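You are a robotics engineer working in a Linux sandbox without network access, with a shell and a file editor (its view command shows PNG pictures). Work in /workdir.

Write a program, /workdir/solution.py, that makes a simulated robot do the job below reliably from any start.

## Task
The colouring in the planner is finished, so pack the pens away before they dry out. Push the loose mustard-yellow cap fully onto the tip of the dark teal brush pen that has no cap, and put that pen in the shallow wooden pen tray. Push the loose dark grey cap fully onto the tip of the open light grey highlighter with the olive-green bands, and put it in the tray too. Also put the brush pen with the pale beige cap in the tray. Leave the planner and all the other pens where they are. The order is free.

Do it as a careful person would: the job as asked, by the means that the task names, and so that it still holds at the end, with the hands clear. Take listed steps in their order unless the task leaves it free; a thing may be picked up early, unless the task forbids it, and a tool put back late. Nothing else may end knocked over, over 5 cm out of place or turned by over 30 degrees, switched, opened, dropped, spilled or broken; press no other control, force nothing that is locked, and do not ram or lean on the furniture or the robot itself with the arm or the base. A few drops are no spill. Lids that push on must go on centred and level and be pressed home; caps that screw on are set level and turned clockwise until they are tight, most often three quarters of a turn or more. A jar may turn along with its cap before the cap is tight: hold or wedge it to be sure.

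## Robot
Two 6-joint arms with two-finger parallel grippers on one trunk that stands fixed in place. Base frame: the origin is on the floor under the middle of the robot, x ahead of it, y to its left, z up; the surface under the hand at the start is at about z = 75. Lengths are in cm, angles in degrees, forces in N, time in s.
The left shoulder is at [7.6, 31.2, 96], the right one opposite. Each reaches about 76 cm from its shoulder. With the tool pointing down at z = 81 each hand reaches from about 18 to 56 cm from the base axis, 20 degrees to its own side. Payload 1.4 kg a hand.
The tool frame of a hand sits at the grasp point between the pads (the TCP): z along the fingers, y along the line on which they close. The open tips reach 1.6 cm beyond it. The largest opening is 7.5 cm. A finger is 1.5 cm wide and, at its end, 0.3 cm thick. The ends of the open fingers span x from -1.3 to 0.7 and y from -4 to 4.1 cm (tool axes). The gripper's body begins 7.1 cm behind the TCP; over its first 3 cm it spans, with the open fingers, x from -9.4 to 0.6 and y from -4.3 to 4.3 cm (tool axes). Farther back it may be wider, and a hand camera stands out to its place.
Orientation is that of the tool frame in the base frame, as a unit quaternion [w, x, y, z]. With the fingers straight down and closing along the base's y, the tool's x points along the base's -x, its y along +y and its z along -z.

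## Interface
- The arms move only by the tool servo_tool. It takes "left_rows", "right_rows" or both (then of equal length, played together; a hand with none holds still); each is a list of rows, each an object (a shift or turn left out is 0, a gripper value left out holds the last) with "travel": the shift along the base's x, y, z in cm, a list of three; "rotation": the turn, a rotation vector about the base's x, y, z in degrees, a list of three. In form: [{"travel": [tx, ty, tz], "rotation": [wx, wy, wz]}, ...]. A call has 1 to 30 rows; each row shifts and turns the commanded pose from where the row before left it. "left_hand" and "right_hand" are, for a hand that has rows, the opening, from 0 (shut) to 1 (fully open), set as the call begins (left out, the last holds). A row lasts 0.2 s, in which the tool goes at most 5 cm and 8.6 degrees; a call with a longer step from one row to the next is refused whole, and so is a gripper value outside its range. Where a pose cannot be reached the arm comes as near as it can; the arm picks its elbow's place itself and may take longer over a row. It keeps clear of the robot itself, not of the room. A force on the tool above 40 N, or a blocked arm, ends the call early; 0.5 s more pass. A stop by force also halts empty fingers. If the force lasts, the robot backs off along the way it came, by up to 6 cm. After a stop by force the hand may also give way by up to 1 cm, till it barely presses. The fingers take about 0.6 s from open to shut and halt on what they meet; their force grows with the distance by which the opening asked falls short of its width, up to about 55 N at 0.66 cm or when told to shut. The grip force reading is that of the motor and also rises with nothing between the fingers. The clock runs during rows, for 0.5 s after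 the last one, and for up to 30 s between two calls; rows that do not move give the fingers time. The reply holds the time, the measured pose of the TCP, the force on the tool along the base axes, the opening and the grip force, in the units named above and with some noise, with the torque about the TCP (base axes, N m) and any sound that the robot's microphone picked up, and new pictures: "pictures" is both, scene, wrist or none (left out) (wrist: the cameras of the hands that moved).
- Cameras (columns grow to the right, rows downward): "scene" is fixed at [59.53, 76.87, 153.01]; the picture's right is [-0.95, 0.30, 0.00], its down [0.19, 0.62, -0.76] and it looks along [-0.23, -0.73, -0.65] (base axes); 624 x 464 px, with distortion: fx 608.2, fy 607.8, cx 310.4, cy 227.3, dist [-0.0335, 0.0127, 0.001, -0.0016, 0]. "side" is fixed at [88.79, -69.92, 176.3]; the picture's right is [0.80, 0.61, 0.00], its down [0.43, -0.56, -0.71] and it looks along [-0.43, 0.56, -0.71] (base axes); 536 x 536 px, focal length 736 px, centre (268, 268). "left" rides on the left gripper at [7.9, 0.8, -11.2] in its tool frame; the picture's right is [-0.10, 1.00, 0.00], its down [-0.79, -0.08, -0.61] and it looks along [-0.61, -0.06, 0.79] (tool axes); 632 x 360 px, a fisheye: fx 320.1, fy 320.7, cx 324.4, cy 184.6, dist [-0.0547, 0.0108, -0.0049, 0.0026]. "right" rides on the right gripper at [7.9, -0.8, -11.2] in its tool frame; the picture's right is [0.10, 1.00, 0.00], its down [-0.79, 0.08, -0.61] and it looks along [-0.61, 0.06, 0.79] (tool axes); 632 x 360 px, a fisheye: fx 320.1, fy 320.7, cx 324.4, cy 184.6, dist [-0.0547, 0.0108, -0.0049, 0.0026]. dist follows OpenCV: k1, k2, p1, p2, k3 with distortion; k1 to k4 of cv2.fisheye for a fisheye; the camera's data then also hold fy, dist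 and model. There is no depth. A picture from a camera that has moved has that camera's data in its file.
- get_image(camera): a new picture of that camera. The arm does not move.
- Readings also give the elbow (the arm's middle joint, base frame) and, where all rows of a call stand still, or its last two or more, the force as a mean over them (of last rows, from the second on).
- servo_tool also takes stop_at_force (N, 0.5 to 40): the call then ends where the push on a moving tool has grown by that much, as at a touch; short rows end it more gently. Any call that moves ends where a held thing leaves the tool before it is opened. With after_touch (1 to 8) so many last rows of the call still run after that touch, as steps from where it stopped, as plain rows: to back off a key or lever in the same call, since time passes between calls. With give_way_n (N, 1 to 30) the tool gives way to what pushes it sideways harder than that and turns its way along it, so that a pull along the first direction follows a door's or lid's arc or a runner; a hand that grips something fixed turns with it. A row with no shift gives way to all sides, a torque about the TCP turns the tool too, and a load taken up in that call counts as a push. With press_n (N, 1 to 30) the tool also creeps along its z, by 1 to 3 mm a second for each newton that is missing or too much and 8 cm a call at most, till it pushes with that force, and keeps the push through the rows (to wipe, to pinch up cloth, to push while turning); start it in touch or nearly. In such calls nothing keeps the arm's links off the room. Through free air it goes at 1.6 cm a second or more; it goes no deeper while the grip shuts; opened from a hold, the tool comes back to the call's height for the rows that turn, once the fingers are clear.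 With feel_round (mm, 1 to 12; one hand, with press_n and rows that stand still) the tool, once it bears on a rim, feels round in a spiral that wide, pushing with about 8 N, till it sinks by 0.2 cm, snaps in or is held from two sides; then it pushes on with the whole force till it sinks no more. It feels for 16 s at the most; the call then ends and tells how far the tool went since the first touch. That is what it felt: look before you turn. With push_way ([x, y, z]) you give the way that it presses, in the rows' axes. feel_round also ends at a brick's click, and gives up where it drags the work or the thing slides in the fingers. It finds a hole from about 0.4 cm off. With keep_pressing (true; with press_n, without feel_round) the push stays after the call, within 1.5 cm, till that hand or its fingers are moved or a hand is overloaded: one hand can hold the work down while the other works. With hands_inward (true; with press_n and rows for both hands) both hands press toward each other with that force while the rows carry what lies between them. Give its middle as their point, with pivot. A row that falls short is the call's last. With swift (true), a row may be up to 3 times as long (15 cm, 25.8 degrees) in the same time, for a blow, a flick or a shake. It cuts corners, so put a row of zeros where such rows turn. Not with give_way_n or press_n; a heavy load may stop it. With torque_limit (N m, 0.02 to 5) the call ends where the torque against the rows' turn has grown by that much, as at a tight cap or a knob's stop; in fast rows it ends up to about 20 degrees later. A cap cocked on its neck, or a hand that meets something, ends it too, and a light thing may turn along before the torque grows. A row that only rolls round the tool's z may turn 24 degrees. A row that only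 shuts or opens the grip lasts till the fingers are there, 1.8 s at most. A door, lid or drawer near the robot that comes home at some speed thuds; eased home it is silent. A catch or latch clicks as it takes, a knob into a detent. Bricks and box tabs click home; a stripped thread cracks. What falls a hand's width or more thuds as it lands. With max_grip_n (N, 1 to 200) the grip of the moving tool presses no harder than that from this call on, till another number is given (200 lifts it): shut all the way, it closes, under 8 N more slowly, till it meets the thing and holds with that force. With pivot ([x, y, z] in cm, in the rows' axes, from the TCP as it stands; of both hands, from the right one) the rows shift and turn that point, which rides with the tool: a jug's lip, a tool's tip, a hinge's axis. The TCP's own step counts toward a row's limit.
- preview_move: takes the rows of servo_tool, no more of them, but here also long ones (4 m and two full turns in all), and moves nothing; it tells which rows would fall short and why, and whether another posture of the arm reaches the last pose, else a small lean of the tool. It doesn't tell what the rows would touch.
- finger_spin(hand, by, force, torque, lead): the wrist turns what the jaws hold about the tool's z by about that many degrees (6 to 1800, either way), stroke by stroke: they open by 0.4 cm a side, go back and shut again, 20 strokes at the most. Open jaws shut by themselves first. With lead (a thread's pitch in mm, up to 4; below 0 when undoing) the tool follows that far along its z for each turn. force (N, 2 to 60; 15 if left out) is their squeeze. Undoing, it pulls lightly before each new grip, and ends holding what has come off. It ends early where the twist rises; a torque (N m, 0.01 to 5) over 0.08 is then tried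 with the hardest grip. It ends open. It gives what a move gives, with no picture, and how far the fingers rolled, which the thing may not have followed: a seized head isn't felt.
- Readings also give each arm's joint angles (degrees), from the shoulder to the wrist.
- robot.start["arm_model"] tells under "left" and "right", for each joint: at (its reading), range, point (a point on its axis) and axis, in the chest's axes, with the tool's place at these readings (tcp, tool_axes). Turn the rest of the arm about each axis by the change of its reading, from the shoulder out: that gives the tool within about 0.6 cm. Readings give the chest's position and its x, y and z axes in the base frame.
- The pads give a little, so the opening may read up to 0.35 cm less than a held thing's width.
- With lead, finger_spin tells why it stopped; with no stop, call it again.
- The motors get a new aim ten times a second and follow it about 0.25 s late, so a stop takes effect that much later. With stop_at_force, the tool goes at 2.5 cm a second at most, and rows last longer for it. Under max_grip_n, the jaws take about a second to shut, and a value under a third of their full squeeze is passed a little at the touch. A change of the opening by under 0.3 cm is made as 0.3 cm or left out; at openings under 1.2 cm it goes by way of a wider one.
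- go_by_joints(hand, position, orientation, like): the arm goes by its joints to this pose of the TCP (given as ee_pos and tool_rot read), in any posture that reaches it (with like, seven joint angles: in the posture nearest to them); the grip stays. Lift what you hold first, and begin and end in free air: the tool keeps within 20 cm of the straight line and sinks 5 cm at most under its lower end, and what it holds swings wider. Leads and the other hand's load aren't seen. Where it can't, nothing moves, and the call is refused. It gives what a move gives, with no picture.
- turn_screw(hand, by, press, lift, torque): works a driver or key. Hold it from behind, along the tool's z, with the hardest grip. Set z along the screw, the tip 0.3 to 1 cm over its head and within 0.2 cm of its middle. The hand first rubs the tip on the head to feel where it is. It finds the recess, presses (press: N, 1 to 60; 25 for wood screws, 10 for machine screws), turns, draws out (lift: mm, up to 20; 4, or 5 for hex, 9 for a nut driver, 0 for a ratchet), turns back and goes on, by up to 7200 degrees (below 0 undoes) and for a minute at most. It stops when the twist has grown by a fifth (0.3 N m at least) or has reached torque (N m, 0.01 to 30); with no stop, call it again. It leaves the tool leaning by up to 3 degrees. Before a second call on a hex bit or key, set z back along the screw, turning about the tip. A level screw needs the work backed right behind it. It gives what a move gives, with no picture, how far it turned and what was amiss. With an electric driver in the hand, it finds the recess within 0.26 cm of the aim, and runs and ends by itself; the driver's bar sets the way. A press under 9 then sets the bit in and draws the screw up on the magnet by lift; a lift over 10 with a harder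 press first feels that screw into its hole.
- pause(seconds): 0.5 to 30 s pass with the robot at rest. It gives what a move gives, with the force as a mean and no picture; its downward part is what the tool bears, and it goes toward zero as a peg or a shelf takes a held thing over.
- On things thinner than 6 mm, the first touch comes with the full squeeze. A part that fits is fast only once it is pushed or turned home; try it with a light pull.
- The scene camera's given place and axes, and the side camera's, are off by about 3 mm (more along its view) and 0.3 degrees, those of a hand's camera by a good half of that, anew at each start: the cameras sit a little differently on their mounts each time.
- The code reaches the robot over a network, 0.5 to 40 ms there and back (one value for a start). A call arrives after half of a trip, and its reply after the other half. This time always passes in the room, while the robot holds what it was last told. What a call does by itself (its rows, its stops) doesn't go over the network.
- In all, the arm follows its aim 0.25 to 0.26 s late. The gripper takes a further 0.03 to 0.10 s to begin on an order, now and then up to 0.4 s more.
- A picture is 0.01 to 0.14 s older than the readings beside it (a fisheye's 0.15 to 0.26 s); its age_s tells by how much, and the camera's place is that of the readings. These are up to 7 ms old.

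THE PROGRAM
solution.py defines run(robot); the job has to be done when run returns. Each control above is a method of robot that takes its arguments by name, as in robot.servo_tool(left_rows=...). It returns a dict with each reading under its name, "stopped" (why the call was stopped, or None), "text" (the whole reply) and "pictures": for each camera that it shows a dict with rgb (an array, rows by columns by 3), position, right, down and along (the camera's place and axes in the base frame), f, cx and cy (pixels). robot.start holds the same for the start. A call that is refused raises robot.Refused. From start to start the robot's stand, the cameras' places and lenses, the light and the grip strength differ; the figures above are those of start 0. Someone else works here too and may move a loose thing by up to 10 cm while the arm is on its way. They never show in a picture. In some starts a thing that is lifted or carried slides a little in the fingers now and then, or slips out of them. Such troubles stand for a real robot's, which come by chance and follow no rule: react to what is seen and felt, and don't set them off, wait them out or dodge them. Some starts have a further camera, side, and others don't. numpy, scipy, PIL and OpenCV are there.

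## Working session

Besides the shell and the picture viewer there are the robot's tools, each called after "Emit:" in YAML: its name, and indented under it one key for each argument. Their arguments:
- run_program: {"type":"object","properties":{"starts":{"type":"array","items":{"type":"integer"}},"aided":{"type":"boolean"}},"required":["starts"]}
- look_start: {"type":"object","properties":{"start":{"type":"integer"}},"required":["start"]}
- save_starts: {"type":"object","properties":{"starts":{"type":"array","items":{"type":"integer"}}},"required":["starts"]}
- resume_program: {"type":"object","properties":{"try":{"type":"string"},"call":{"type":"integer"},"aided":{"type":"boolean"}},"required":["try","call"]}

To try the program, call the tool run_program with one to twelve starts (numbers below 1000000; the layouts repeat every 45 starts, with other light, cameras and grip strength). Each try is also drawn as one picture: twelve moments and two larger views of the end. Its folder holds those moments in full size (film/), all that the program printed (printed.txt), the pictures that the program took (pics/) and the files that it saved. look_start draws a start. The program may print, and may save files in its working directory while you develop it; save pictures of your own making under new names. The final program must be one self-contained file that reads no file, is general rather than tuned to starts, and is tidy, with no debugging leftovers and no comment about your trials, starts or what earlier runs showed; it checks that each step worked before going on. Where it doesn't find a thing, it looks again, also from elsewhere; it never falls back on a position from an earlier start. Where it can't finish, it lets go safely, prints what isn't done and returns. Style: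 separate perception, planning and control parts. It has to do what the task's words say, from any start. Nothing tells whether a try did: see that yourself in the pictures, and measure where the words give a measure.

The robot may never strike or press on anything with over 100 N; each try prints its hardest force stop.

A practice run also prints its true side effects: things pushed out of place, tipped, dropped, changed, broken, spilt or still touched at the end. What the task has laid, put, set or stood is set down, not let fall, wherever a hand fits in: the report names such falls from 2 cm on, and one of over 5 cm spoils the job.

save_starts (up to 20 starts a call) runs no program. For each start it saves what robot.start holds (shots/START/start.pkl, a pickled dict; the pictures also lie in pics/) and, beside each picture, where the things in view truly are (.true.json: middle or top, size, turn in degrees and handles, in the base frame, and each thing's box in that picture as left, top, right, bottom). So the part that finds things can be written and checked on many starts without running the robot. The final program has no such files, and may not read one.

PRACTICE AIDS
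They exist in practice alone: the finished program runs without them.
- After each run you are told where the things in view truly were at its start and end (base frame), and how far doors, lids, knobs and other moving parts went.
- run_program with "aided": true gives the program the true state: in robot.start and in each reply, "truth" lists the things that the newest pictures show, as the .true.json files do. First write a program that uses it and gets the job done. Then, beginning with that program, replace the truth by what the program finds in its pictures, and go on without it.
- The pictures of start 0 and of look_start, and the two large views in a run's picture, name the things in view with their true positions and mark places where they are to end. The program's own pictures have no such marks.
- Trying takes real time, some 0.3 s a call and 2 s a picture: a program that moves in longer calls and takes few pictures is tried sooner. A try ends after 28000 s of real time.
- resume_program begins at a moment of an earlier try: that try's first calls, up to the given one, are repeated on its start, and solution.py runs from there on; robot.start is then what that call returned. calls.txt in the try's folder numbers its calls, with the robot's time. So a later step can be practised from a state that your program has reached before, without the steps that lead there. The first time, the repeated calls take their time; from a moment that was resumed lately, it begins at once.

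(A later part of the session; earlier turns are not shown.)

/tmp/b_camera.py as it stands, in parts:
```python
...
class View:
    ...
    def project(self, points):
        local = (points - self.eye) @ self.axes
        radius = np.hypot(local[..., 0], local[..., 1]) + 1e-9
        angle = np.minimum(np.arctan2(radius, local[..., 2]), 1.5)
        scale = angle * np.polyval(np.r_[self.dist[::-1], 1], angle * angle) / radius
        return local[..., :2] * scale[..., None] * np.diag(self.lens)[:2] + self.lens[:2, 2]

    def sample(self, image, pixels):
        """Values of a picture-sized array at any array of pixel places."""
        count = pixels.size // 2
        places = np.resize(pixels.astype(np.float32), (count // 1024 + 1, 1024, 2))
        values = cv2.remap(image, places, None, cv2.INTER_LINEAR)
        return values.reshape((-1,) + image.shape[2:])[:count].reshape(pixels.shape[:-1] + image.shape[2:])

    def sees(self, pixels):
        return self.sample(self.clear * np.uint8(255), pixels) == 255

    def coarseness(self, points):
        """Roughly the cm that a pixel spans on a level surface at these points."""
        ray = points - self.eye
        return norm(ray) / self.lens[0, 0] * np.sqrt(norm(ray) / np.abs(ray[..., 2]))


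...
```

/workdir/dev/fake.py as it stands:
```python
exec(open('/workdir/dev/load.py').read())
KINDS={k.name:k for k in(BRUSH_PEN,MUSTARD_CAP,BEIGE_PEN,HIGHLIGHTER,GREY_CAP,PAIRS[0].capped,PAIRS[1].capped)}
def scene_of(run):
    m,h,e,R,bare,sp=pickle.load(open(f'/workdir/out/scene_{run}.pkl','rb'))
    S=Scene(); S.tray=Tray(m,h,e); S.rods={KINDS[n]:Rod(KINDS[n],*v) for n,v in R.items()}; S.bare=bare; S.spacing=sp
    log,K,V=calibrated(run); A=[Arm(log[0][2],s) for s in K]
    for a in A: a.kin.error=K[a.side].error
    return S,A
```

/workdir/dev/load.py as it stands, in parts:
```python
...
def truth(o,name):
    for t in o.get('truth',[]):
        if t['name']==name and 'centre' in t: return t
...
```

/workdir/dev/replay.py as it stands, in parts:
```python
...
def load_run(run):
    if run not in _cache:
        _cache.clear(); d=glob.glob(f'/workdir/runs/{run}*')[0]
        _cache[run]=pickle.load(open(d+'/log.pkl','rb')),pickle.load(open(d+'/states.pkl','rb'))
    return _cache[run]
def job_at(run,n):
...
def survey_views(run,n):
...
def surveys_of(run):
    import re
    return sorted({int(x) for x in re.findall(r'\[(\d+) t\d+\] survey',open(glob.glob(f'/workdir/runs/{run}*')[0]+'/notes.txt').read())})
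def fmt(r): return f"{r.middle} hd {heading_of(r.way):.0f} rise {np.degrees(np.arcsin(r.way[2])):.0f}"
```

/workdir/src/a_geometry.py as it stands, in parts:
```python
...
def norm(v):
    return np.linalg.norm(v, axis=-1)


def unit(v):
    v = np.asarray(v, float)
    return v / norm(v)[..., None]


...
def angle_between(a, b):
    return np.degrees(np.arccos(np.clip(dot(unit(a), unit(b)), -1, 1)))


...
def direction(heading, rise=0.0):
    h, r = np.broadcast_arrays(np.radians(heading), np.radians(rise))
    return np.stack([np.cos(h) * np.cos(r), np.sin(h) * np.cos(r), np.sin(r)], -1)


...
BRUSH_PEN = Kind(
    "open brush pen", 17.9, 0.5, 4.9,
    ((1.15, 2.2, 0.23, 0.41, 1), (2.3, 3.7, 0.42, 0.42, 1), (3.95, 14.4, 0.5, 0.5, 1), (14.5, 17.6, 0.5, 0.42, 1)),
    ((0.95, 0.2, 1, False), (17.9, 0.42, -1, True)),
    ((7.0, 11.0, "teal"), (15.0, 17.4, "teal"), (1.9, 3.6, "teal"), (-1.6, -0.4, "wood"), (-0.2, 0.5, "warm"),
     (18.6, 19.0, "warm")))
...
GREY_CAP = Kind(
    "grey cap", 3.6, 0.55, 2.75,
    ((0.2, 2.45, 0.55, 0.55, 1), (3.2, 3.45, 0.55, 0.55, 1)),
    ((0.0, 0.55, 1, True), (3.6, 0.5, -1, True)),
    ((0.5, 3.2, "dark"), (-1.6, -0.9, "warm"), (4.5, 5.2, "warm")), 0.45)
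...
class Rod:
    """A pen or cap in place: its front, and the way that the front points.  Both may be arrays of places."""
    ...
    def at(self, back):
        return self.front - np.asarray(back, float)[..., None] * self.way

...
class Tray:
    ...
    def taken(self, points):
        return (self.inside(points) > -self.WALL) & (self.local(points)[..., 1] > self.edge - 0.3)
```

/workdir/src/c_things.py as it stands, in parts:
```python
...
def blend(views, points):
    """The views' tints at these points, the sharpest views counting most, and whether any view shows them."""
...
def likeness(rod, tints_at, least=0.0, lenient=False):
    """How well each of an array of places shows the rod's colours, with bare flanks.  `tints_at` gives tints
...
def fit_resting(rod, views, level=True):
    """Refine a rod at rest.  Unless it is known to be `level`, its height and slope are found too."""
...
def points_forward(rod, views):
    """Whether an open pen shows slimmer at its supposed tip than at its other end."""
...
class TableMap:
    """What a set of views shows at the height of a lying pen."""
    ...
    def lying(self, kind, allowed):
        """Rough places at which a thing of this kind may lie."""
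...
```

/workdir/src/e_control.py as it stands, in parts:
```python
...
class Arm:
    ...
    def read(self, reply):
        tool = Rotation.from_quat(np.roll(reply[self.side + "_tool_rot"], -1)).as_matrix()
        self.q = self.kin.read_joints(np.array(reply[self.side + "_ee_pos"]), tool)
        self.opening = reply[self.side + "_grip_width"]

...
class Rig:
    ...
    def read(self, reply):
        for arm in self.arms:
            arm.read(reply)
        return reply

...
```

View /workdir/out/a.png

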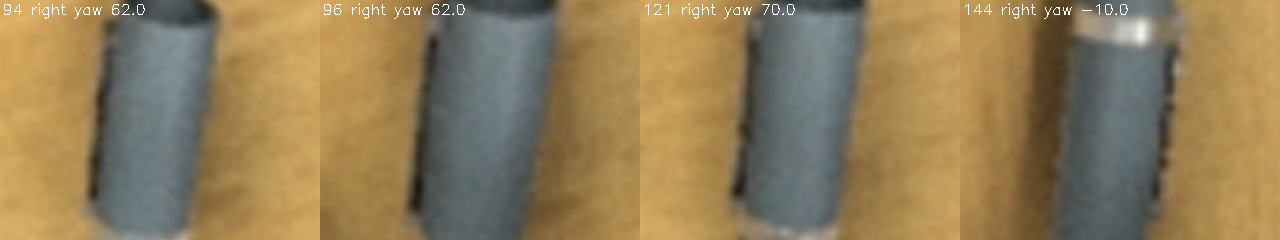

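```bash
cd /workdir; cat > dev/t49.py <<'EOF'
exec(open('/workdir/dev/replay.py').read())
def facing_line(rod,view,back):
    c=rod.at(back); s=unit(view.eye-c); f=unit(s-rod.way*(s@rod.way)[:,None]); return c+rod.kind.radius*f
back=np.arange(0.1,3.6,0.2)
print('back      ',back.round(1))
for run,ns in (('019_start13',(94,96,121,123,144,146)),):
    log,_=load_run(run)
    for n in ns:
        J,V=job_at(run,n); t=truth(log[n][2],'olive highlighter cap'); v=V[0]
        way=direction(t['yaw']+90); r=Rod(GREY_CAP,np.array(t['centre'])+1.8*way,way); r.front[2]=75.55
        r=fit_resting(r,V,True).rod
        ti=v.sample(v.tints,v.project(facing_line(r,v,back)))
        print(n,fmt(r)); print(' blue',ti[:,0]); print(' ligh',ti[:,2])
for run,n in (('019_start13',92),('019_start10',89),('019_start10',131),('019_start10',163)):
    J,V=survey_views(run,n); log,_=load_run(run)
    t=[truth(log[v.n][2],'olive highlighter cap') for v in V]; t=[x for x in t if x][0]
    way=direction(t['yaw']+90); r=Rod(GREY_CAP,np.array(t['centre'])+1.8*way,way); r.front[2]=75.55
    f=fit_resting(r,V,False); r=f.rod; print(run,n,t['centre'],t['yaw'],fmt(r),f.support)
    for v in V:
        p=facing_line(r,v,back)
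        if v.sees(v.project(p)).all():
            ti=v.sample(v.tints,v.project(p)); print('  coarse %.2f'%v.coarseness(r.middle),'ang %.0f'%angle_between(r.middle-v.eye,r.way)); print('   blue',ti[:,0]); print('   ligh',ti[:,2])
EOF
python3 dev/t49.py
```

```text
back       [0.1 0.3 0.5 0.7 0.9 1.1 1.3 1.5 1.7 1.9 2.1 2.3 2.5 2.7 2.9 3.1 3.3 3.5]
94 [ 36.02 -36.46  75.55] hd 154 rise 0
 blue [0.83 0.86 0.86 0.86 0.87 0.85 0.87 0.86 0.87 0.87 0.88 0.89 0.87 0.78 0.66 0.78 0.87 0.64]
 ligh [-0.17 -0.17 -0.19 -0.19 -0.22 -0.25 -0.27 -0.27 -0.28 -0.29 -0.29 -0.28 -0.26 -0.17 -0.13 -0.24 -0.27 -0.26]
96 [ 36.06 -36.35  75.55] hd 153 rise 0
 blue [0.84 0.85 0.86 0.87 0.86 0.87 0.86 0.86 0.86 0.87 0.86 0.86 0.85 0.77 0.61 0.72 0.86 0.61]
 ligh [-0.15 -0.16 -0.2  -0.22 -0.23 -0.25 -0.27 -0.3  -0.33 -0.38 -0.37 -0.38 -0.4  -0.28 -0.23 -0.37 -0.46 -0.5 ]
121 [ 35.86 -35.83  75.55] hd 161 rise 0
 blue [0.85 0.85 0.84 0.85 0.86 0.86 0.86 0.85 0.85 0.85 0.88 0.87 0.86 0.75 0.6  0.75 0.87 0.65]
 ligh [-0.13 -0.15 -0.18 -0.2  -0.21 -0.22 -0.25 -0.28 -0.3  -0.3  -0.3  -0.31 -0.31 -0.19 -0.24 -0.28 -0.33 -0.29]
123 [ 35.97 -35.75  75.55] hd 161 rise 0
 blue [0.84 0.86 0.86 0.86 0.86 0.84 0.87 0.86 0.85 0.86 0.87 0.87 0.86 0.77 0.66 0.75 0.86 0.56]
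 ligh [-0.26 -0.27 -0.28 -0.29 -0.3  -0.32 -0.33 -0.34 -0.33 -0.32 -0.29 -0.3  -0.3  -0.1   0.08 -0.2  -0.29 -0.23]
144 [ 38.08 -33.94  75.55] hd 81 rise -0
 blue [0.69 0.82 0.82 0.81 0.81 0.81 0.81 0.82 0.82 0.83 0.82 0.81 0.81 0.75 0.66 0.73 0.82 0.8 ]
 ligh [-0.53 -0.48 -0.49 -0.44 -0.43 -0.37 -0.34 -0.32 -0.29 -0.27 -0.28 -0.28 -0.26 -0.21  0.16 -0.13 -0.28 -0.29]
146 [ 38.07 -34.03  75.55] hd 82 rise 0
 blue [0.75 0.82 0.81 0.83 0.83 0.85 0.82 0.82 0.83 0.82 0.83 0.84 0.82 0.76 0.66 0.72 0.81 0.81]
 ligh [-0.65 -0.61 -0.56 -0.52 -0.51 -0.48 -0.46 -0.41 -0.42 -0.4  -0.4  -0.39 -0.39 -0.38  0.14 -0.14 -0.34 -0.34]
019_start13 92 [35.8, -36.2, 75.5] 62.0 [ 35.86 -36.38  75.57] hd 154 rise -2 0.7714285714285715
  coarse 0.12 ang 118
   blue [0.83 0.84 0.84 0.85 0.85 0.86 0.86 0.86 0.85 0.86 0.86 0.85 0.78 0.73 0.74 0.73 0.51 0.23]
   ligh [-0.15 -0.15 -0.18 -0.18 -0.17 -0.16 -0.18 -0.19 -0.18 -0.19 -0.2  -0.18 -0.12 -0.04 -0.09 -0.18 -0.14 -0.02]
  coarse 0.10 ang 106
   blue [0.83 0.83 0.83 0.83 0.83 0.83 0.84 0.84 0.84 0.85 0.86 0.84 0.82 0.71 0.66 0.75 0.8  0.49]
   ligh [-0.23 -0.2  -0.2  -0.2  -0.23 -0.23 -0.24 -0.21 -0.24 -0.24 -0.24 -0.22 -0.24 -0.15 -0.09 -0.21 -0.28 -0.23]
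  coarse 0.14 ang 123
   blue [0.8  0.81 0.82 0.82 0.82 0.82 0.83 0.84 0.84 0.83 0.83 0.84 0.81 0.73 0.67 0.7  0.67 0.44]
   ligh [-0.45 -0.17 -0.16 -0.17 -0.17 -0.16 -0.17 -0.17 -0.17 -0.17 -0.19 -0.2  -0.2  -0.15 -0.06 -0.13 -0.22 -0.15]
  coarse 0.07 ang 102
   blue [0.8  0.8  0.81 0.82 0.82 0.82 0.83 0.82 0.84 0.84 0.83 0.82 0.82 0.74 0.64 0.74 0.83 0.71]
   ligh [-0.12 -0.1  -0.11 -0.13 -0.13 -0.13 -0.14 -0.14 -0.14 -0.15 -0.18 -0.16 -0.19 -0.16  0.01 -0.15 -0.18 -0.22]
  coarse 0.11 ang 119
   blue [0.86 0.84 0.85 0.85 0.85 0.85 0.85 0.85 0.85 0.86 0.85 0.84 0.83 0.73 0.67 0.72 0.78 0.54]
   ligh [-0.45 -0.25 -0.27 -0.24 -0.25 -0.23 -0.23 -0.25 -0.26 -0.28 -0.26 -0.28 -0.29 -0.15  0.01 -0.13 -0.29 -0.23]
019_start10 89 [38.9, -24.7, 75.5] 26.0 [ 39.29 -24.66  75.41] hd 117 rise 4 0.9019607843137255
  coarse 0.10 ang 91
   blue [0.8  0.76 0.73 0.74 0.8  0.82 0.82 0.82 0.82 0.82 0.82 0.82 0.82 0.82 0.82 0.81 0.67 0.31]
   ligh [-0.18  0.08  0.31  0.06 -0.22 -0.24 -0.26 -0.29 -0.32 -0.34 -0.37 -0.39 -0.42 -0.44 -0.46 -0.44 -0.45 -0.37]
  coarse 0.12 ang 124
   blue [0.78 0.69 0.63 0.66 0.75 0.82 0.83 0.83 0.82 0.82 0.82 0.83 0.82 0.82 0.82 0.81 0.72 0.46]
   ligh [-0.51 -0.39 -0.19 -0.28 -0.47 -0.53 -0.52 -0.51 -0.52 -0.51 -0.52 -0.51 -0.48 -0.47 -0.47 -0.48 -0.48 -0.39]
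019_start10 131 [38.9, -24.7, 75.5] 26.0 [ 39.22 -24.7   75.64] hd 117 rise 2 0.8
  coarse 0.32 ang 156
   blue [0.62 0.62 0.61 0.59 0.57 0.54 0.51 0.48 0.44 0.38 0.32 0.26 0.21 0.17 0.12 0.08 0.04 0.01]
   ligh [-0.39 -0.41 -0.42 -0.42 -0.43 -0.42 -0.42 -0.41 -0.4  -0.37 -0.34 -0.3  -0.27 -0.24 -0.22 -0.2  -0.19 -0.18]
  coarse 0.19 ang 147
   blue [0.71 0.69 0.68 0.69 0.71 0.74 0.76 0.77 0.77 0.76 0.76 0.76 0.75 0.72 0.66 0.57 0.45 0.31]
   ligh [-0.25 -0.2  -0.2  -0.24 -0.29 -0.33 -0.34 -0.35 -0.36 -0.37 -0.38 -0.39 -0.4  -0.4  -0.41 -0.4  -0.37 -0.31]
  coarse 0.12 ang 145
   blue [0.8  0.76 0.71 0.69 0.74 0.8  0.82 0.82 0.81 0.81 0.8  0.8  0.79 0.79 0.78 0.74 0.63 0.44]
   ligh [-0.2  -0.08  0.02 -0.06 -0.18 -0.23 -0.23 -0.24 -0.26 -0.28 -0.29 -0.3  -0.3  -0.3  -0.31 -0.32 -0.32 -0.27]
  coarse 0.12 ang 95
   blue [0.79 0.76 0.75 0.78 0.82 0.83 0.84 0.84 0.83 0.83 0.83 0.83 0.82 0.82 0.82 0.77 0.54 0.25]
   ligh [-0.28 -0.04  0.25 -0.   -0.3  -0.33 -0.34 -0.36 -0.39 -0.4  -0.42 -0.43 -0.45 -0.46 -0.46 -0.47 -0.42 -0.27]
  coarse 0.09 ang 92
   blue [0.82 0.79 0.76 0.76 0.82 0.84 0.83 0.84 0.83 0.83 0.84 0.84 0.84 0.83 0.84 0.84 0.72 0.31]
   ligh [-0.17 -0.07  0.34  0.14 -0.21 -0.24 -0.26 -0.29 -0.31 -0.34 -0.35 -0.36 -0.37 -0.37 -0.37 -0.36 -0.37 -0.36]
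  coarse 0.11 ang 128
   blue [0.73 0.63 0.63 0.71 0.8  0.82 0.82 0.82 0.82 0.83 0.82 0.81 0.82 0.82 0.8  0.71 0.46 0.18]
   ligh [-0.47 -0.25 -0.22 -0.43 -0.5  -0.49 -0.47 -0.47 -0.46 -0.46 -0.46 -0.45 -0.45 -0.45 -0.45 -0.46 -0.39 -0.21]
  coarse 0.07 ang 79
   blue [0.5  0.76 0.75 0.72 0.72 0.78 0.79 0.79 0.8  0.79 0.79 0.79 0.79 0.8  0.81 0.8  0.81 0.8 ]
   ligh [-0.16 -0.4  -0.24  0.33  0.06 -0.42 -0.43 -0.43 -0.43 -0.43 -0.43 -0.42 -0.42 -0.41 -0.42 -0.43 -0.44 -0.44]
  coarse 0.08 ang 124
   blue [0.83 0.76 0.61 0.62 0.77 0.84 0.83 0.83 0.84 0.83 0.83 0.82 0.82 0.82 0.81 0.81 0.78 0.47]
   ligh [-0.51 -0.5  -0.16 -0.17 -0.51 -0.54 -0.55 -0.55 -0.56 -0.56 -0.57 -0.57 -0.57 -0.57 -0.58 -0.58 -0.59 -0.48]
019_start10 163 [38.9, -24.7, 75.5] 26.0 [ 39.24 -24.78  75.59] hd 116 rise -0 0.8979591836734694
  coarse 0.37 ang 155
   blue [ 0.54  0.54  0.54  0.53  0.51  0.48  0.44  0.4   0.35  0.3   0.25  0.2   0.15  0.11  0.07  0.04  0.01 -0.01]
   ligh [-0.41 -0.42 -0.43 -0.43 -0.43 -0.42 -0.41 -0.39 -0.38 -0.35 -0.33 -0.29 -0.27 -0.24 -0.23 -0.22 -0.21 -0.21]
  coarse 0.23 ang 147
   blue [0.66 0.66 0.65 0.65 0.66 0.68 0.7  0.71 0.72 0.72 0.71 0.69 0.67 0.64 0.56 0.47 0.36 0.25]
   ligh [-0.35 -0.29 -0.26 -0.28 -0.32 -0.36 -0.38 -0.4  -0.4  -0.41 -0.42 -0.43 -0.43 -0.44 -0.44 -0.42 -0.37 -0.31]
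  coarse 0.17 ang 147
   blue [0.77 0.75 0.73 0.73 0.76 0.8  0.82 0.82 0.82 0.82 0.81 0.81 0.8  0.77 0.7  0.58 0.43 0.27]
   ligh [-0.2  -0.09 -0.07 -0.16 -0.25 -0.29 -0.29 -0.28 -0.28 -0.28 -0.28 -0.28 -0.29 -0.31 -0.32 -0.31 -0.26 -0.19]
  coarse 0.11 ang 79
   blue [0.79 0.76 0.74 0.76 0.8  0.82 0.82 0.82 0.82 0.82 0.83 0.83 0.83 0.84 0.84 0.83 0.75 0.43]
   ligh [-0.1   0.19  0.33  0.04 -0.18 -0.18 -0.21 -0.24 -0.27 -0.28 -0.29 -0.31 -0.33 -0.33 -0.34 -0.34 -0.48 -0.58]
  coarse 0.11 ang 112
   blue [0.77 0.67 0.64 0.72 0.8  0.82 0.81 0.81 0.81 0.81 0.8  0.8  0.81 0.81 0.81 0.73 0.43 0.12]
   ligh [-0.53 -0.34 -0.2  -0.43 -0.53 -0.54 -0.54 -0.54 -0.54 -0.54 -0.55 -0.55 -0.54 -0.54 -0.56 -0.57 -0.48 -0.32]
  coarse 0.10 ang 66
   blue [0.5  0.73 0.75 0.72 0.72 0.77 0.79 0.79 0.79 0.79 0.79 0.79 0.79 0.8  0.79 0.79 0.79 0.79]
   ligh [-0.14 -0.27 -0.1   0.21  0.04 -0.25 -0.25 -0.25 -0.27 -0.29 -0.31 -0.33 -0.35 -0.37 -0.39 -0.43 -0.45 -0.5 ]
  coarse 0.08 ang 104
   blue [0.81 0.83 0.75 0.68 0.75 0.85 0.85 0.84 0.85 0.84 0.84 0.84 0.84 0.84 0.83 0.83 0.82 0.58]
   ligh [-0.16 -0.16 -0.06  0.17 -0.09 -0.22 -0.26 -0.29 -0.29 -0.29 -0.3  -0.31 -0.32 -0.34 -0.35 -0.35 -0.36 -0.35]
```

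```bash
cd /workdir; cat > dev/t50.py <<'EOF'
# all candidates for a kind in logged surveys, with bulk profiles; cached
exec(open('/workdir/dev/replay.py').read())
def bulk(rod,views,back):
    total,weights=np.zeros(len(back)),np.full(len(back),1e-9)
    c=rod.at(back)
    for v in views:
        n=unit(np.cross(c-v.eye,rod.way)); px=v.project(c[:,None]+np.linspace(-.8,.8,17)[:,None]*n[:,None])
        w=v.sees(px).all(1)*np.sin(np.radians(angle_between(c-v.eye,rod.way)))**2/(norm(c-v.eye)/v.lens[0,0])**4
        total+=w*np.clip(v.sample(v.tints,px)[...,0],0,1).sum(1)*0.1; weights+=w
    return total/weights
back=np.array([-1,0,.5,1,1.3,1.6,2,2.5,3,3.5,4.5,8,12,15,16,16.5,17,17.5,18,18.5,19.5])
print(back)
for run in sys.argv[1:]:
  log,_=load_run(run)
  for n in surveys_of(run):
    try: J,V=survey_views(run,n)
    except Exception as e: print(run,n,'skip',e); continue
    if len(V)<3: continue
    T=TableMap(V); tray=J.scene.tray; allowed=T.on_table&~tray.taken(T.plan.xy)
    t=[truth(log[v.n][2],'ochre brush pen') for v in V]; t=[x for x in t if x and 'centre' in x]
    for g in T.lying(BRUSH_PEN,allowed):
        fit=fit_resting(g,V,False); r=fit.rod; s=fit.support*likeness(r.as_array,lambda p:blend(V,p))[0]
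        if s<0.1: continue
        ok=bool(t) and norm(np.array(t[0]['centre'])-r.middle)<1.5
        b=bulk(r,V,back); print(run[4:],n,'OK ' if ok else 'BAD',fmt(r),'%.2f'%s,int(points_forward(r,V)),' '.join('%.0f'%x for x in 100*b/np.median(b[10:14])),flush=True)
EOF
(python3 dev/t50.py 019_start10 019_start13 019_start15 019_start17 019_start11 > out/t50a.txt 2>&1 &) ; python3 dev/t50.py 019_start12 019_start14 019_start16 019_start18 019_start19 018_start10 018_start0 018_start1 > out/t50b.txt 2>&1; sleep 45; cat out/t50a.txt out/t50b.txt | sed 's/  */ /g'
```

```text
[-1. 0. 0.5 1. 1.3 1.6 2. 2.5 3. 3.5 4.5 8. 12. 15. 16. 16.5 17. 17.5 18. 18.5 19.5]
start10 30 OK [42.81 21.02 75.5 ] hd -179 rise 1 0.77 0 3 7 7 28 77 82 84 85 87 90 81 99 106 101 83 81 72 60 32 10 10
start10 30 OK [43.88 21.04 75.48] hd 1 rise -2 0.79 1 10 10 11 36 56 65 75 83 85 91 104 114 82 96 88 86 85 83 25 7 5
start10 30 BAD [ 56.96 -32.51 75.07] hd -117 rise 1 0.67 0 0 1 8 66 76 80 83 87 89 93 89 103 97 107 125 119 64 30 28 28 26
start10 30 BAD [ 57.42 -31.58 75.05] hd 64 rise -0 0.34 1 18 28 29 29 29 35 70 125 129 124 103 106 97 96 91 89 85 78 66 7 0
start10 89 BAD [ 56.69 -32.34 75.44] hd -115 rise -2 0.77 0 0 0 0 52 82 87 90 91 94 97 94 103 97 116 129 110 39 28 29 28 21
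start10 89 BAD [ 57.14 -31.32 75.47] hd 66 rise 2 0.66 1 6 28 28 29 29 28 35 102 127 126 105 101 93 99 93 90 89 85 53 1 0
start10 89 OK [43.94 21.59 75.22] hd 2 rise -1 0.14 1 20 17 18 32 43 52 61 71 79 89 110 126 76 90 81 78 76 75 23 3 2
start10 89 OK [42.94 21.53 75.26] hd -178 rise 1 0.13 0 1 2 2 44 74 75 76 79 82 84 76 96 128 104 77 69 59 46 29 18 20
start10 131 OK [42.93 21.08 75.52] hd -179 rise -0 0.68 0 3 3 3 38 76 79 83 88 90 92 81 100 107 100 83 79 68 51 11 5 5
start10 131 OK [43.93 21.1 75.5 ] hd 1 rise -0 0.72 1 6 5 5 21 47 60 71 81 83 88 103 112 82 97 88 86 81 76 18 3 3
start10 131 BAD [ 56.46 -33.72 75.12] hd -113 rise -3 0.81 1 0 0 1 2 3 6 52 86 91 92 97 100 109 100 109 127 132 131 91 32 29
start10 163 OK [42.9 21.05 75.59] hd -179 rise -0 0.65 0 11 11 12 49 78 82 84 85 86 90 87 101 108 99 84 79 66 48 6 5 6
start10 163 OK [43.93 21.07 75.59] hd 1 rise 0 0.70 1 6 6 5 11 39 59 70 82 86 89 107 118 85 93 88 87 85 82 38 12 11
start10 163 BAD [ 56.77 -32.2 75.51] hd -116 rise -1 0.50 0 0 0 7 76 87 88 90 90 94 100 94 103 97 122 125 92 37 30 29 29 19
start10 163 BAD [ 57.19 -31.27 75.54] hd 65 rise 1 0.49 1 9 29 29 29 30 31 40 101 127 128 108 102 98 98 94 91 90 88 70 3 0
start10 193 OK [42.83 20.98 75.46] hd -179 rise 2 0.72 0 3 6 7 29 76 81 83 86 88 91 80 99 106 101 82 81 73 62 41 11 10
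start10 193 OK [43.93 21. 75.43] hd 1 rise -2 0.75 1 10 10 11 42 58 65 75 82 84 92 104 115 82 96 89 87 85 82 30 7 5
start10 193 BAD [ 56.91 -32.42 75.15] hd -116 rise -0 0.65 0 0 2 16 71 81 84 86 88 90 95 90 103 97 113 124 112 48 27 28 28 25
start10 193 BAD [ 57.34 -31.51 75.16] hd 64 rise 1 0.36 1 15 28 28 29 28 30 55 122 129 128 100 108 100 98 93 91 89 86 71 11 0
start10 223 OK [42.9 21.07 75.53] hd -179 rise -0 0.67 0 14 17 18 44 86 89 91 94 96 98 86 100 107 100 80 75 65 50 11 5 5
start10 223 OK [43.98 21.08 75.52] hd 1 rise -0 0.73 1 6 5 5 14 39 55 64 74 78 83 101 108 78 99 93 91 89 86 40 17 15
start10 223 BAD [ 56.73 -32.34 75.41] hd -115 rise -2 0.67 0 0 1 3 58 85 88 89 93 94 99 96 103 97 117 129 105 39 30 29 29 21
start10 223 BAD [51.42 16.63 75.45] hd 157 rise 1 0.15 1 93 62 47 41 89 98 99 100 100 102 103 100 100 99 111 107 92 72 54 50 64
start10 223 BAD [ 57.15 -31.34 75.46] hd 65 rise 2 0.57 1 8 28 28 29 29 30 38 103 128 127 102 101 93 99 93 92 88 87 55 2 0
start10 391 BAD [ 55.97 -33.54 75.56] hd -116 rise -0 0.77 1 1 1 1 1 1 1 4 74 87 90 97 100 106 100 111 129 134 133 95 32 30
start13 30 OK [47.91 15.91 75.45] hd -180 rise 0 0.85 0 14 17 18 32 85 92 93 95 95 96 88 100 110 100 78 76 66 52 25 5 7
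start13 30 OK [49.06 15.92 75.44] hd 0 rise -0 0.85 1 9 6 4 23 42 54 65 75 77 86 100 112 80 100 95 94 93 91 41 18 15
start13 30 BAD [ 61.74 -38.86 74.94] hd -115 rise -1 0.73 1 1 0 1 5 25 63 80 83 85 85 92 101 104 99 115 122 119 116 61 24 26
start13 30 BAD [56.6 11.4 75.47] hd 156 rise 0 0.29 1 95 55 35 45 93 101 103 101 101 101 99 101 97 103 119 112 88 63 54 52 52
start13 92 BAD [ 61.75 -39.31 74.86] hd -107 rise -6 0.90 1 0 0 0 1 4 28 84 93 97 98 101 99 106 96 108 123 134 131 80 26 24
start13 92 OK [49.03 15.91 75.5 ] hd 2 rise -1 0.26 1 30 22 20 33 43 51 59 68 76 86 112 124 70 88 85 84 84 81 49 5 3
start13 92 OK [47.95 15.94 75.5 ] hd -179 rise 1 0.22 0 3 6 5 45 86 91 93 93 94 101 87 92 147 108 83 74 64 52 35 22 30
start13 308 BAD [ 61.72 -39.29 74.89] hd -108 rise -6 0.86 1 0 0 0 0 2 22 79 92 98 100 99 101 106 95 102 125 131 128 74 24 24
start13 308 OK [49.07 16.01 75.45] hd 2 rise -1 0.26 1 23 18 17 32 43 54 64 70 75 84 112 126 71 88 86 86 86 83 49 5 3
start13 308 OK [47.96 15.98 75.47] hd -178 rise 1 0.22 0 2 5 5 42 89 90 93 94 93 96 88 93 144 107 81 75 68 53 33 18 23
start13 308 BAD [57.6 10.94 75.52] hd -24 rise 0 0.31 1 65 58 57 56 54 59 82 115 125 123 102 98 91 125 143 146 149 143 113 86 89
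start15 30 OK [48.06 20.65 75.46] hd 180 rise 1 0.75 0 9 11 13 38 82 87 89 91 91 95 84 101 105 99 78 77 68 56 32 6 5
start15 30 OK [49.18 20.65 75.46] hd -0 rise -1 0.77 1 5 5 5 28 47 58 68 78 79 87 102 109 83 98 93 92 90 87 47 13 9
start15 30 BAD [56.59 16.07 75.55] hd 156 rise -0 0.15 1 97 59 39 43 90 98 99 98 99 101 100 100 96 107 117 114 99 64 48 45 47
start15 30 BAD [ 61. -33.19 75.53] hd -117 rise -0 0.79 0 0 0 5 50 82 86 88 90 90 94 93 103 97 109 129 117 50 26 26 25 23
start15 202 OK [43.89 26.08 75.91] hd -100 rise -0 0.89 1 5 8 7 9 19 54 68 81 87 87 105 105 89 95 100 99 97 92 61 23 20
start15 202 OK [44.1 27.25 75.9 ] hd 79 rise -2 0.85 0 21 22 24 67 89 98 102 103 104 106 92 110 104 96 89 84 71 48 9 8 6
start15 202 BAD [56.63 16.05 75.65] hd 156 rise -0 0.98 1 10 4 5 46 82 95 98 100 102 105 107 101 97 99 118 110 89 70 56 52 62
start15 202 BAD [ 60.88 -33.1 75.64] hd -117 rise -1 0.79 0 0 1 1 49 80 89 91 94 98 101 97 103 96 114 130 118 48 29 28 28 25
start15 202 BAD [ 61.33 -32.18 75.65] hd 62 rise 0 0.46 1 15 29 28 28 28 30 59 120 128 128 98 102 91 102 95 91 88 84 35 1 0
start15 202 OK [43.94 26.37 75.91] hd -100 rise -1 0.95 1 6 7 7 18 51 63 73 83 83 85 101 100 87 100 94 93 90 77 28 21 19
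start15 233 OK [43.95 26.27 75.86] hd -100 rise -1 0.97 1 15 17 15 22 60 74 83 92 92 93 100 100 84 100 96 95 91 84 45 22 20
start15 233 OK [44.18 27.32 75.81] hd 79 rise -2 0.82 0 17 21 23 71 87 92 96 98 99 100 88 103 97 104 92 91 83 75 32 19 17
start15 233 BAD [56.71 16.03 75.61] hd 156 rise -0 0.98 1 11 6 8 55 88 95 97 98 100 103 101 100 94 100 110 103 82 60 48 48 57
start15 233 BAD [ 60.55 -34.35 75.45] hd -116 rise -1 0.82 1 2 1 2 0 1 1 31 89 93 95 98 102 106 97 109 127 135 134 89 33 29
start15 233 BAD [ 61.54 -32.42 75.45] hd 63 rise 1 0.35 1 18 27 28 28 29 35 79 127 128 123 99 101 97 101 92 90 89 85 41 1 1
start15 265 OK [43.88 26.35 76.11] hd -100 rise -1 0.94 1 5 5 6 17 44 61 70 80 83 83 100 101 85 100 95 94 92 81 37 24 22
start15 265 OK [44. 27.28 76.21] hd 80 rise -1 0.84 0 25 25 27 58 88 99 102 104 105 107 94 110 105 95 89 82 69 42 12 8 5
start15 265 BAD [56.71 15.98 75.67] hd 156 rise -1 0.52 0 8 4 6 40 77 90 93 95 97 100 101 101 99 85 94 75 52 45 49 56 69
start15 265 BAD [ 60.88 -33.05 75.69] hd -116 rise -1 0.77 0 0 1 1 45 79 89 88 90 90 92 97 103 97 113 127 112 49 30 28 28 23
start15 265 BAD [ 61.37 -32.04 75.71] hd 63 rise 1 0.51 1 13 29 29 29 29 32 53 115 128 128 103 103 95 97 91 91 88 89 54 2 0
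start15 265 OK [43.89 26.54 76.15] hd -100 rise -1 0.93 1 4 5 8 32 54 65 73 81 83 85 101 101 83 99 95 93 90 68 27 23 22
start15 416 BAD [ 60.21 -34.36 75.65] hd -116 rise -1 0.76 1 0 0 0 0 0 1 7 68 91 96 100 99 109 100 109 121 137 137 100 34 27
start17 30 OK [48.04 15.98 75.55] hd 180 rise 0 0.82 0 14 17 18 46 87 93 94 96 98 100 92 103 109 97 80 75 65 49 16 5 5
start17 30 OK [49.14 15.99 75.52] hd 0 rise -1 0.80 1 5 5 5 18 39 53 64 74 77 82 97 110 80 103 94 92 91 88 47 17 14
start17 30 BAD [ 61.43 -38.62 75.01] hd -117 rise -0 0.87 1 0 0 0 1 3 30 73 83 86 88 96 101 107 99 115 129 122 112 73 26 26
start17 30 BAD [ 62.23 -37.05 75. ] hd 63 rise 0 0.16 1 22 26 24 24 32 63 108 123 131 122 103 108 96 97 90 88 87 79 41 2 0
start17 332 BAD [ 61.52 -38.59 74.96] hd -117 rise 0 0.86 1 0 0 0 2 10 39 72 80 85 86 94 100 105 100 114 122 120 109 84 28 27
start17 332 BAD [ 62.29 -37.11 74.94] hd 63 rise -0 0.12 1 24 28 27 27 45 93 110 123 126 113 104 111 96 96 89 88 83 77 37 2 0
start11 30 OK [48.12 20.9 75.53] hd -179 rise 1 0.80 0 10 14 16 40 81 86 89 93 94 97 82 102 107 98 80 77 68 55 28 6 6
start11 30 OK [49.25 20.92 75.53] hd 1 rise -1 0.81 1 6 7 6 25 44 58 68 77 80 87 100 111 84 100 95 93 90 86 48 17 11
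start11 30 BAD [ 60.96 -33.77 75.6 ] hd -117 rise 0 0.74 1 0 0 0 0 0 1 12 78 89 90 96 100 110 100 109 128 135 135 91 31 26
start11 30 BAD [56.76 16.43 75.54] hd 156 rise -0 0.15 1 98 60 44 57 93 100 102 102 101 103 100 100 99 107 117 112 86 57 48 46 49
start11 282 BAD [ 61.66 -32.71 75.5 ] hd -117 rise 0 0.69 0 0 0 1 49 78 84 87 92 92 96 95 103 97 111 127 116 56 28 29 29 27
start11 282 BAD [ 62.06 -31.83 75.53] hd 62 rise -1 0.29 1 22 30 30 29 28 36 80 123 127 125 100 102 92 100 91 91 85 78 26 0 0
[-1. 0. 0.5 1. 1.3 1.6 2. 2.5 3. 3.5 4.5 8. 12. 15. 16. 16.5 17. 17.5 18. 18.5 19.5]
start12 30 OK [52.86 21.24 75.51] hd -179 rise 0 0.68 0 14 22 23 29 69 84 91 92 94 96 92 102 106 98 78 73 64 49 22 5 4
start12 30 OK [54.13 21.26 75.5 ] hd 1 rise -0 0.68 1 5 4 4 16 33 49 60 71 77 83 100 108 84 100 94 92 91 89 54 25 16
start12 30 BAD [61.62 16.77 75.5 ] hd 157 rise -1 0.12 1 101 59 42 54 89 99 100 101 101 102 100 100 99 107 117 112 90 62 49 46 46
start12 30 BAD [ 66.41 -33.54 75.31] hd -115 rise -1 0.90 1 0 0 0 0 1 2 38 84 90 93 101 99 106 97 107 130 134 132 87 31 25
start12 286 BAD [ 66.67 -32.16 75.61] hd -118 rise 1 0.71 0 0 0 14 71 85 90 85 89 89 96 96 104 95 124 129 103 41 28 28 30 25
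start12 286 BAD [ 35.76 -10.18 76.13] hd -180 rise -1 0.68 1 10 14 13 30 45 42 53 91 93 94 100 95 104 100 106 113 117 117 110 63 51
start12 286 BAD [ 67.11 -31.33 75.59] hd 62 rise -1 0.39 1 17 30 29 27 27 30 54 116 128 129 106 102 95 98 87 86 82 84 56 3 0
start12 286 BAD [ 66.68 -32.16 75.6 ] hd -118 rise 1 0.72 0 0 0 15 72 85 90 85 89 89 96 96 104 95 124 129 103 41 28 28 30 25
start14 30 OK [43.04 20.92 75.51] hd -180 rise 1 0.86 0 3 5 6 33 80 84 87 89 89 93 83 100 107 100 81 80 71 59 28 8 8
start14 30 OK [44.09 20.95 75.47] hd 1 rise -1 0.82 1 6 8 8 38 57 65 74 83 83 91 103 112 84 97 90 89 87 84 26 6 3
start14 30 BAD [ 56.72 -33. 75.04] hd -117 rise 0 0.71 1 0 1 5 46 69 80 84 87 89 92 93 102 98 102 122 118 87 36 24 25 24
start14 30 BAD [51.57 16.44 75.47] hd 157 rise 0 0.22 1 88 60 46 62 91 97 98 98 98 101 97 101 99 103 116 114 102 66 45 45 44
start14 289 BAD [ 56.7 -32.75 75.22] hd -117 rise -0 0.83 0 0 1 2 47 82 87 90 92 95 97 98 102 98 103 125 122 84 36 27 27 26
start14 289 BAD [ 25.51 -10.03 76.05] hd 179 rise -1 0.51 1 34 7 13 28 36 33 44 83 87 88 94 93 109 106 108 121 121 121 78 51 51
start14 289 BAD [ 57.13 -31.84 75.23] hd 64 rise 1 0.27 1 19 27 27 27 29 42 88 124 126 119 98 105 97 102 95 93 90 85 33 2 0
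start16 30 OK [52.95 21.16 75.46] hd 180 rise 0 0.78 0 9 11 10 24 76 87 89 93 94 96 93 101 108 99 77 73 63 50 26 2 0
start16 30 OK [54.2 21.16 75.45] hd -0 rise -0 0.77 1 0 0 1 19 36 49 60 71 77 85 100 110 83 100 96 93 92 88 54 11 10
start16 30 BAD [61.68 16.62 75.45] hd 156 rise -0 0.18 1 101 55 37 45 89 100 102 102 101 104 101 99 97 105 117 109 91 65 48 43 44
start16 30 BAD [ 65.67 -33.83 75.44] hd -116 rise -1 0.65 1 0 0 0 1 1 2 20 81 91 94 99 101 102 97 110 128 134 131 88 28 24
start16 290 BAD [ 65.91 -32.38 75.85] hd -120 rise 1 0.74 0 1 0 6 66 85 81 84 89 88 94 90 104 96 113 132 121 54 27 26 28 27
start16 290 BAD [35.45 -9.99 76.23] hd 179 rise -0 0.77 1 10 16 16 37 45 44 51 91 94 99 99 92 101 101 105 114 117 116 108 61 51
start16 290 BAD [ 66.31 -31.32 75.91] hd 61 rise -1 0.47 1 11 27 27 26 25 25 34 101 131 132 102 103 97 98 88 88 84 89 67 7 0
start16 290 BAD [ 37.82 -10. 76.23] hd -0 rise 0 0.16 1 40 50 50 50 50 53 83 112 114 115 102 98 92 102 96 97 95 91 66 47 15
start18 30 OK [42.93 21.21 75.46] hd -179 rise 1 0.76 0 4 7 8 37 81 83 85 88 89 92 81 98 108 102 84 83 74 61 35 7 6
start18 30 OK [43.98 21.22 75.47] hd 1 rise -1 0.78 1 5 6 8 36 56 64 74 83 84 90 103 110 80 97 89 88 85 83 29 7 6
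start18 30 BAD [ 56. -33.51 75.52] hd -116 rise -1 0.71 1 0 0 0 0 0 1 15 82 91 96 99 100 108 100 108 124 129 132 84 28 27
start18 30 BAD [51.61 16.74 75.47] hd 157 rise -0 0.12 1 92 63 49 63 99 101 101 100 100 101 97 101 99 106 118 113 96 58 47 47 49
start18 30 BAD [ 57. -31.41 75.55] hd 65 rise 1 0.48 1 8 25 25 26 26 25 39 117 124 119 100 101 95 100 90 89 88 83 49 2 0
start18 280 BAD [ 56.58 -32.3 75.56] hd -116 rise -1 0.78 0 1 1 2 60 85 88 91 94 94 99 97 103 95 112 128 118 42 26 28 26 25
start18 280 BAD [ 56.99 -31.42 75.57] hd 64 rise 1 0.49 1 12 26 26 27 25 27 55 119 124 121 99 101 93 101 90 90 87 83 34 1 0
start19 30 OK [47.62 20.93 75.45] hd -179 rise 0 0.78 0 7 9 10 30 76 83 86 87 89 93 83 102 108 98 78 76 68 55 31 3 2
start19 30 OK [48.77 20.95 75.44] hd 1 rise -1 0.77 1 2 2 3 30 48 58 69 77 79 88 102 112 86 98 91 89 88 85 39 11 8
start19 30 BAD [ 61.11 -34.03 75.26] hd -113 rise -3 0.84 1 1 0 0 1 2 4 37 85 90 96 99 101 106 93 102 123 129 127 86 28 25
start19 30 BAD [56.34 16.47 75.46] hd 157 rise -0 0.22 1 97 59 40 50 93 99 100 100 102 102 98 101 99 104 119 115 98 62 45 43 45
start19 294 BAD [ 61.46 -32.76 75.6 ] hd -117 rise 0 0.71 0 0 0 1 45 79 88 91 95 95 98 97 103 96 106 128 122 67 31 27 27 26
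start19 294 BAD [ 61.86 -31.79 75.64] hd 62 rise -0 0.33 1 17 29 28 28 29 36 73 125 130 126 97 103 93 105 96 95 91 87 36 1 0
start19 294 BAD [ 61.46 -32.76 75.6 ] hd -117 rise 0 0.72 0 0 0 1 45 78 88 91 95 95 98 97 103 96 105 128 122 68 31 27 27 26
start10 30 OK [42.87 20.98 75.48] hd -179 rise 2 0.76 0 3 7 7 31 78 81 84 86 87 90 81 99 106 101 83 81 73 61 35 10 11
start10 30 OK [43.94 21. 75.45] hd 1 rise -2 0.76 1 10 10 11 38 56 65 75 82 84 91 104 113 82 96 88 87 85 82 28 7 5
start10 30 BAD [ 56.74 -32.34 75.32] hd -116 rise -0 0.64 0 0 0 15 67 78 86 88 89 92 98 92 104 96 116 128 106 42 28 28 28 23
start10 30 BAD [ 57.16 -31.44 75.33] hd 65 rise 1 0.47 1 10 27 28 28 28 28 44 113 127 126 102 104 98 97 91 89 87 82 69 11 0
start0 30 OK [53. 21.28 75.36] hd -180 rise 0 0.61 0 11 12 10 36 69 81 91 92 94 96 92 101 106 99 81 79 69 58 37 11 4
start0 30 OK [54.26 21.29 75.35] hd 0 rise -1 0.61 1 4 4 8 30 46 57 66 77 81 88 100 108 83 100 95 92 92 82 55 13 12
start0 30 BAD [ 66.02 -33.96 75.22] hd -113 rise -3 0.81 1 0 0 0 1 1 2 29 81 88 91 95 102 106 98 108 117 134 136 91 34 25
start0 308 BAD [ 66.39 -32.4 75.57] hd -117 rise -0 0.63 0 0 0 14 69 85 79 82 85 79 84 73 102 98 129 131 88 36 28 28 29 20
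start0 308 BAD [ 66.82 -31.5 75.57] hd 64 rise 1 0.52 1 9 29 29 28 28 28 38 94 133 135 108 104 96 84 78 85 81 76 59 7 0
start0 308 BAD [35.52 -9.84 76.13] hd 180 rise -0 0.63 1 9 12 11 36 45 43 50 86 93 94 100 95 103 100 105 109 117 117 111 71 53
start1 30 OK [42.87 20.98 75.48] hd -179 rise 2 0.76 0 3 7 7 31 78 81 84 86 87 90 81 99 106 101 83 81 73 61 35 10 11
start1 30 OK [43.94 21. 75.45] hd 1 rise -2 0.76 1 10 10 11 38 56 65 75 82 84 91 104 113 82 96 88 87 85 82 28 7 5
start1 30 BAD [ 56.74 -32.34 75.32] hd -116 rise -0 0.64 0 0 0 15 67 78 86 88 89 92 98 92 104 96 116 128 106 42 28 28 28 23
start1 30 BAD [ 57.16 -31.44 75.33] hd 65 rise 1 0.47 1 10 27 28 28 28 28 44 113 127 126 102 104 98 97 91 89 87 82 69 11 0
```

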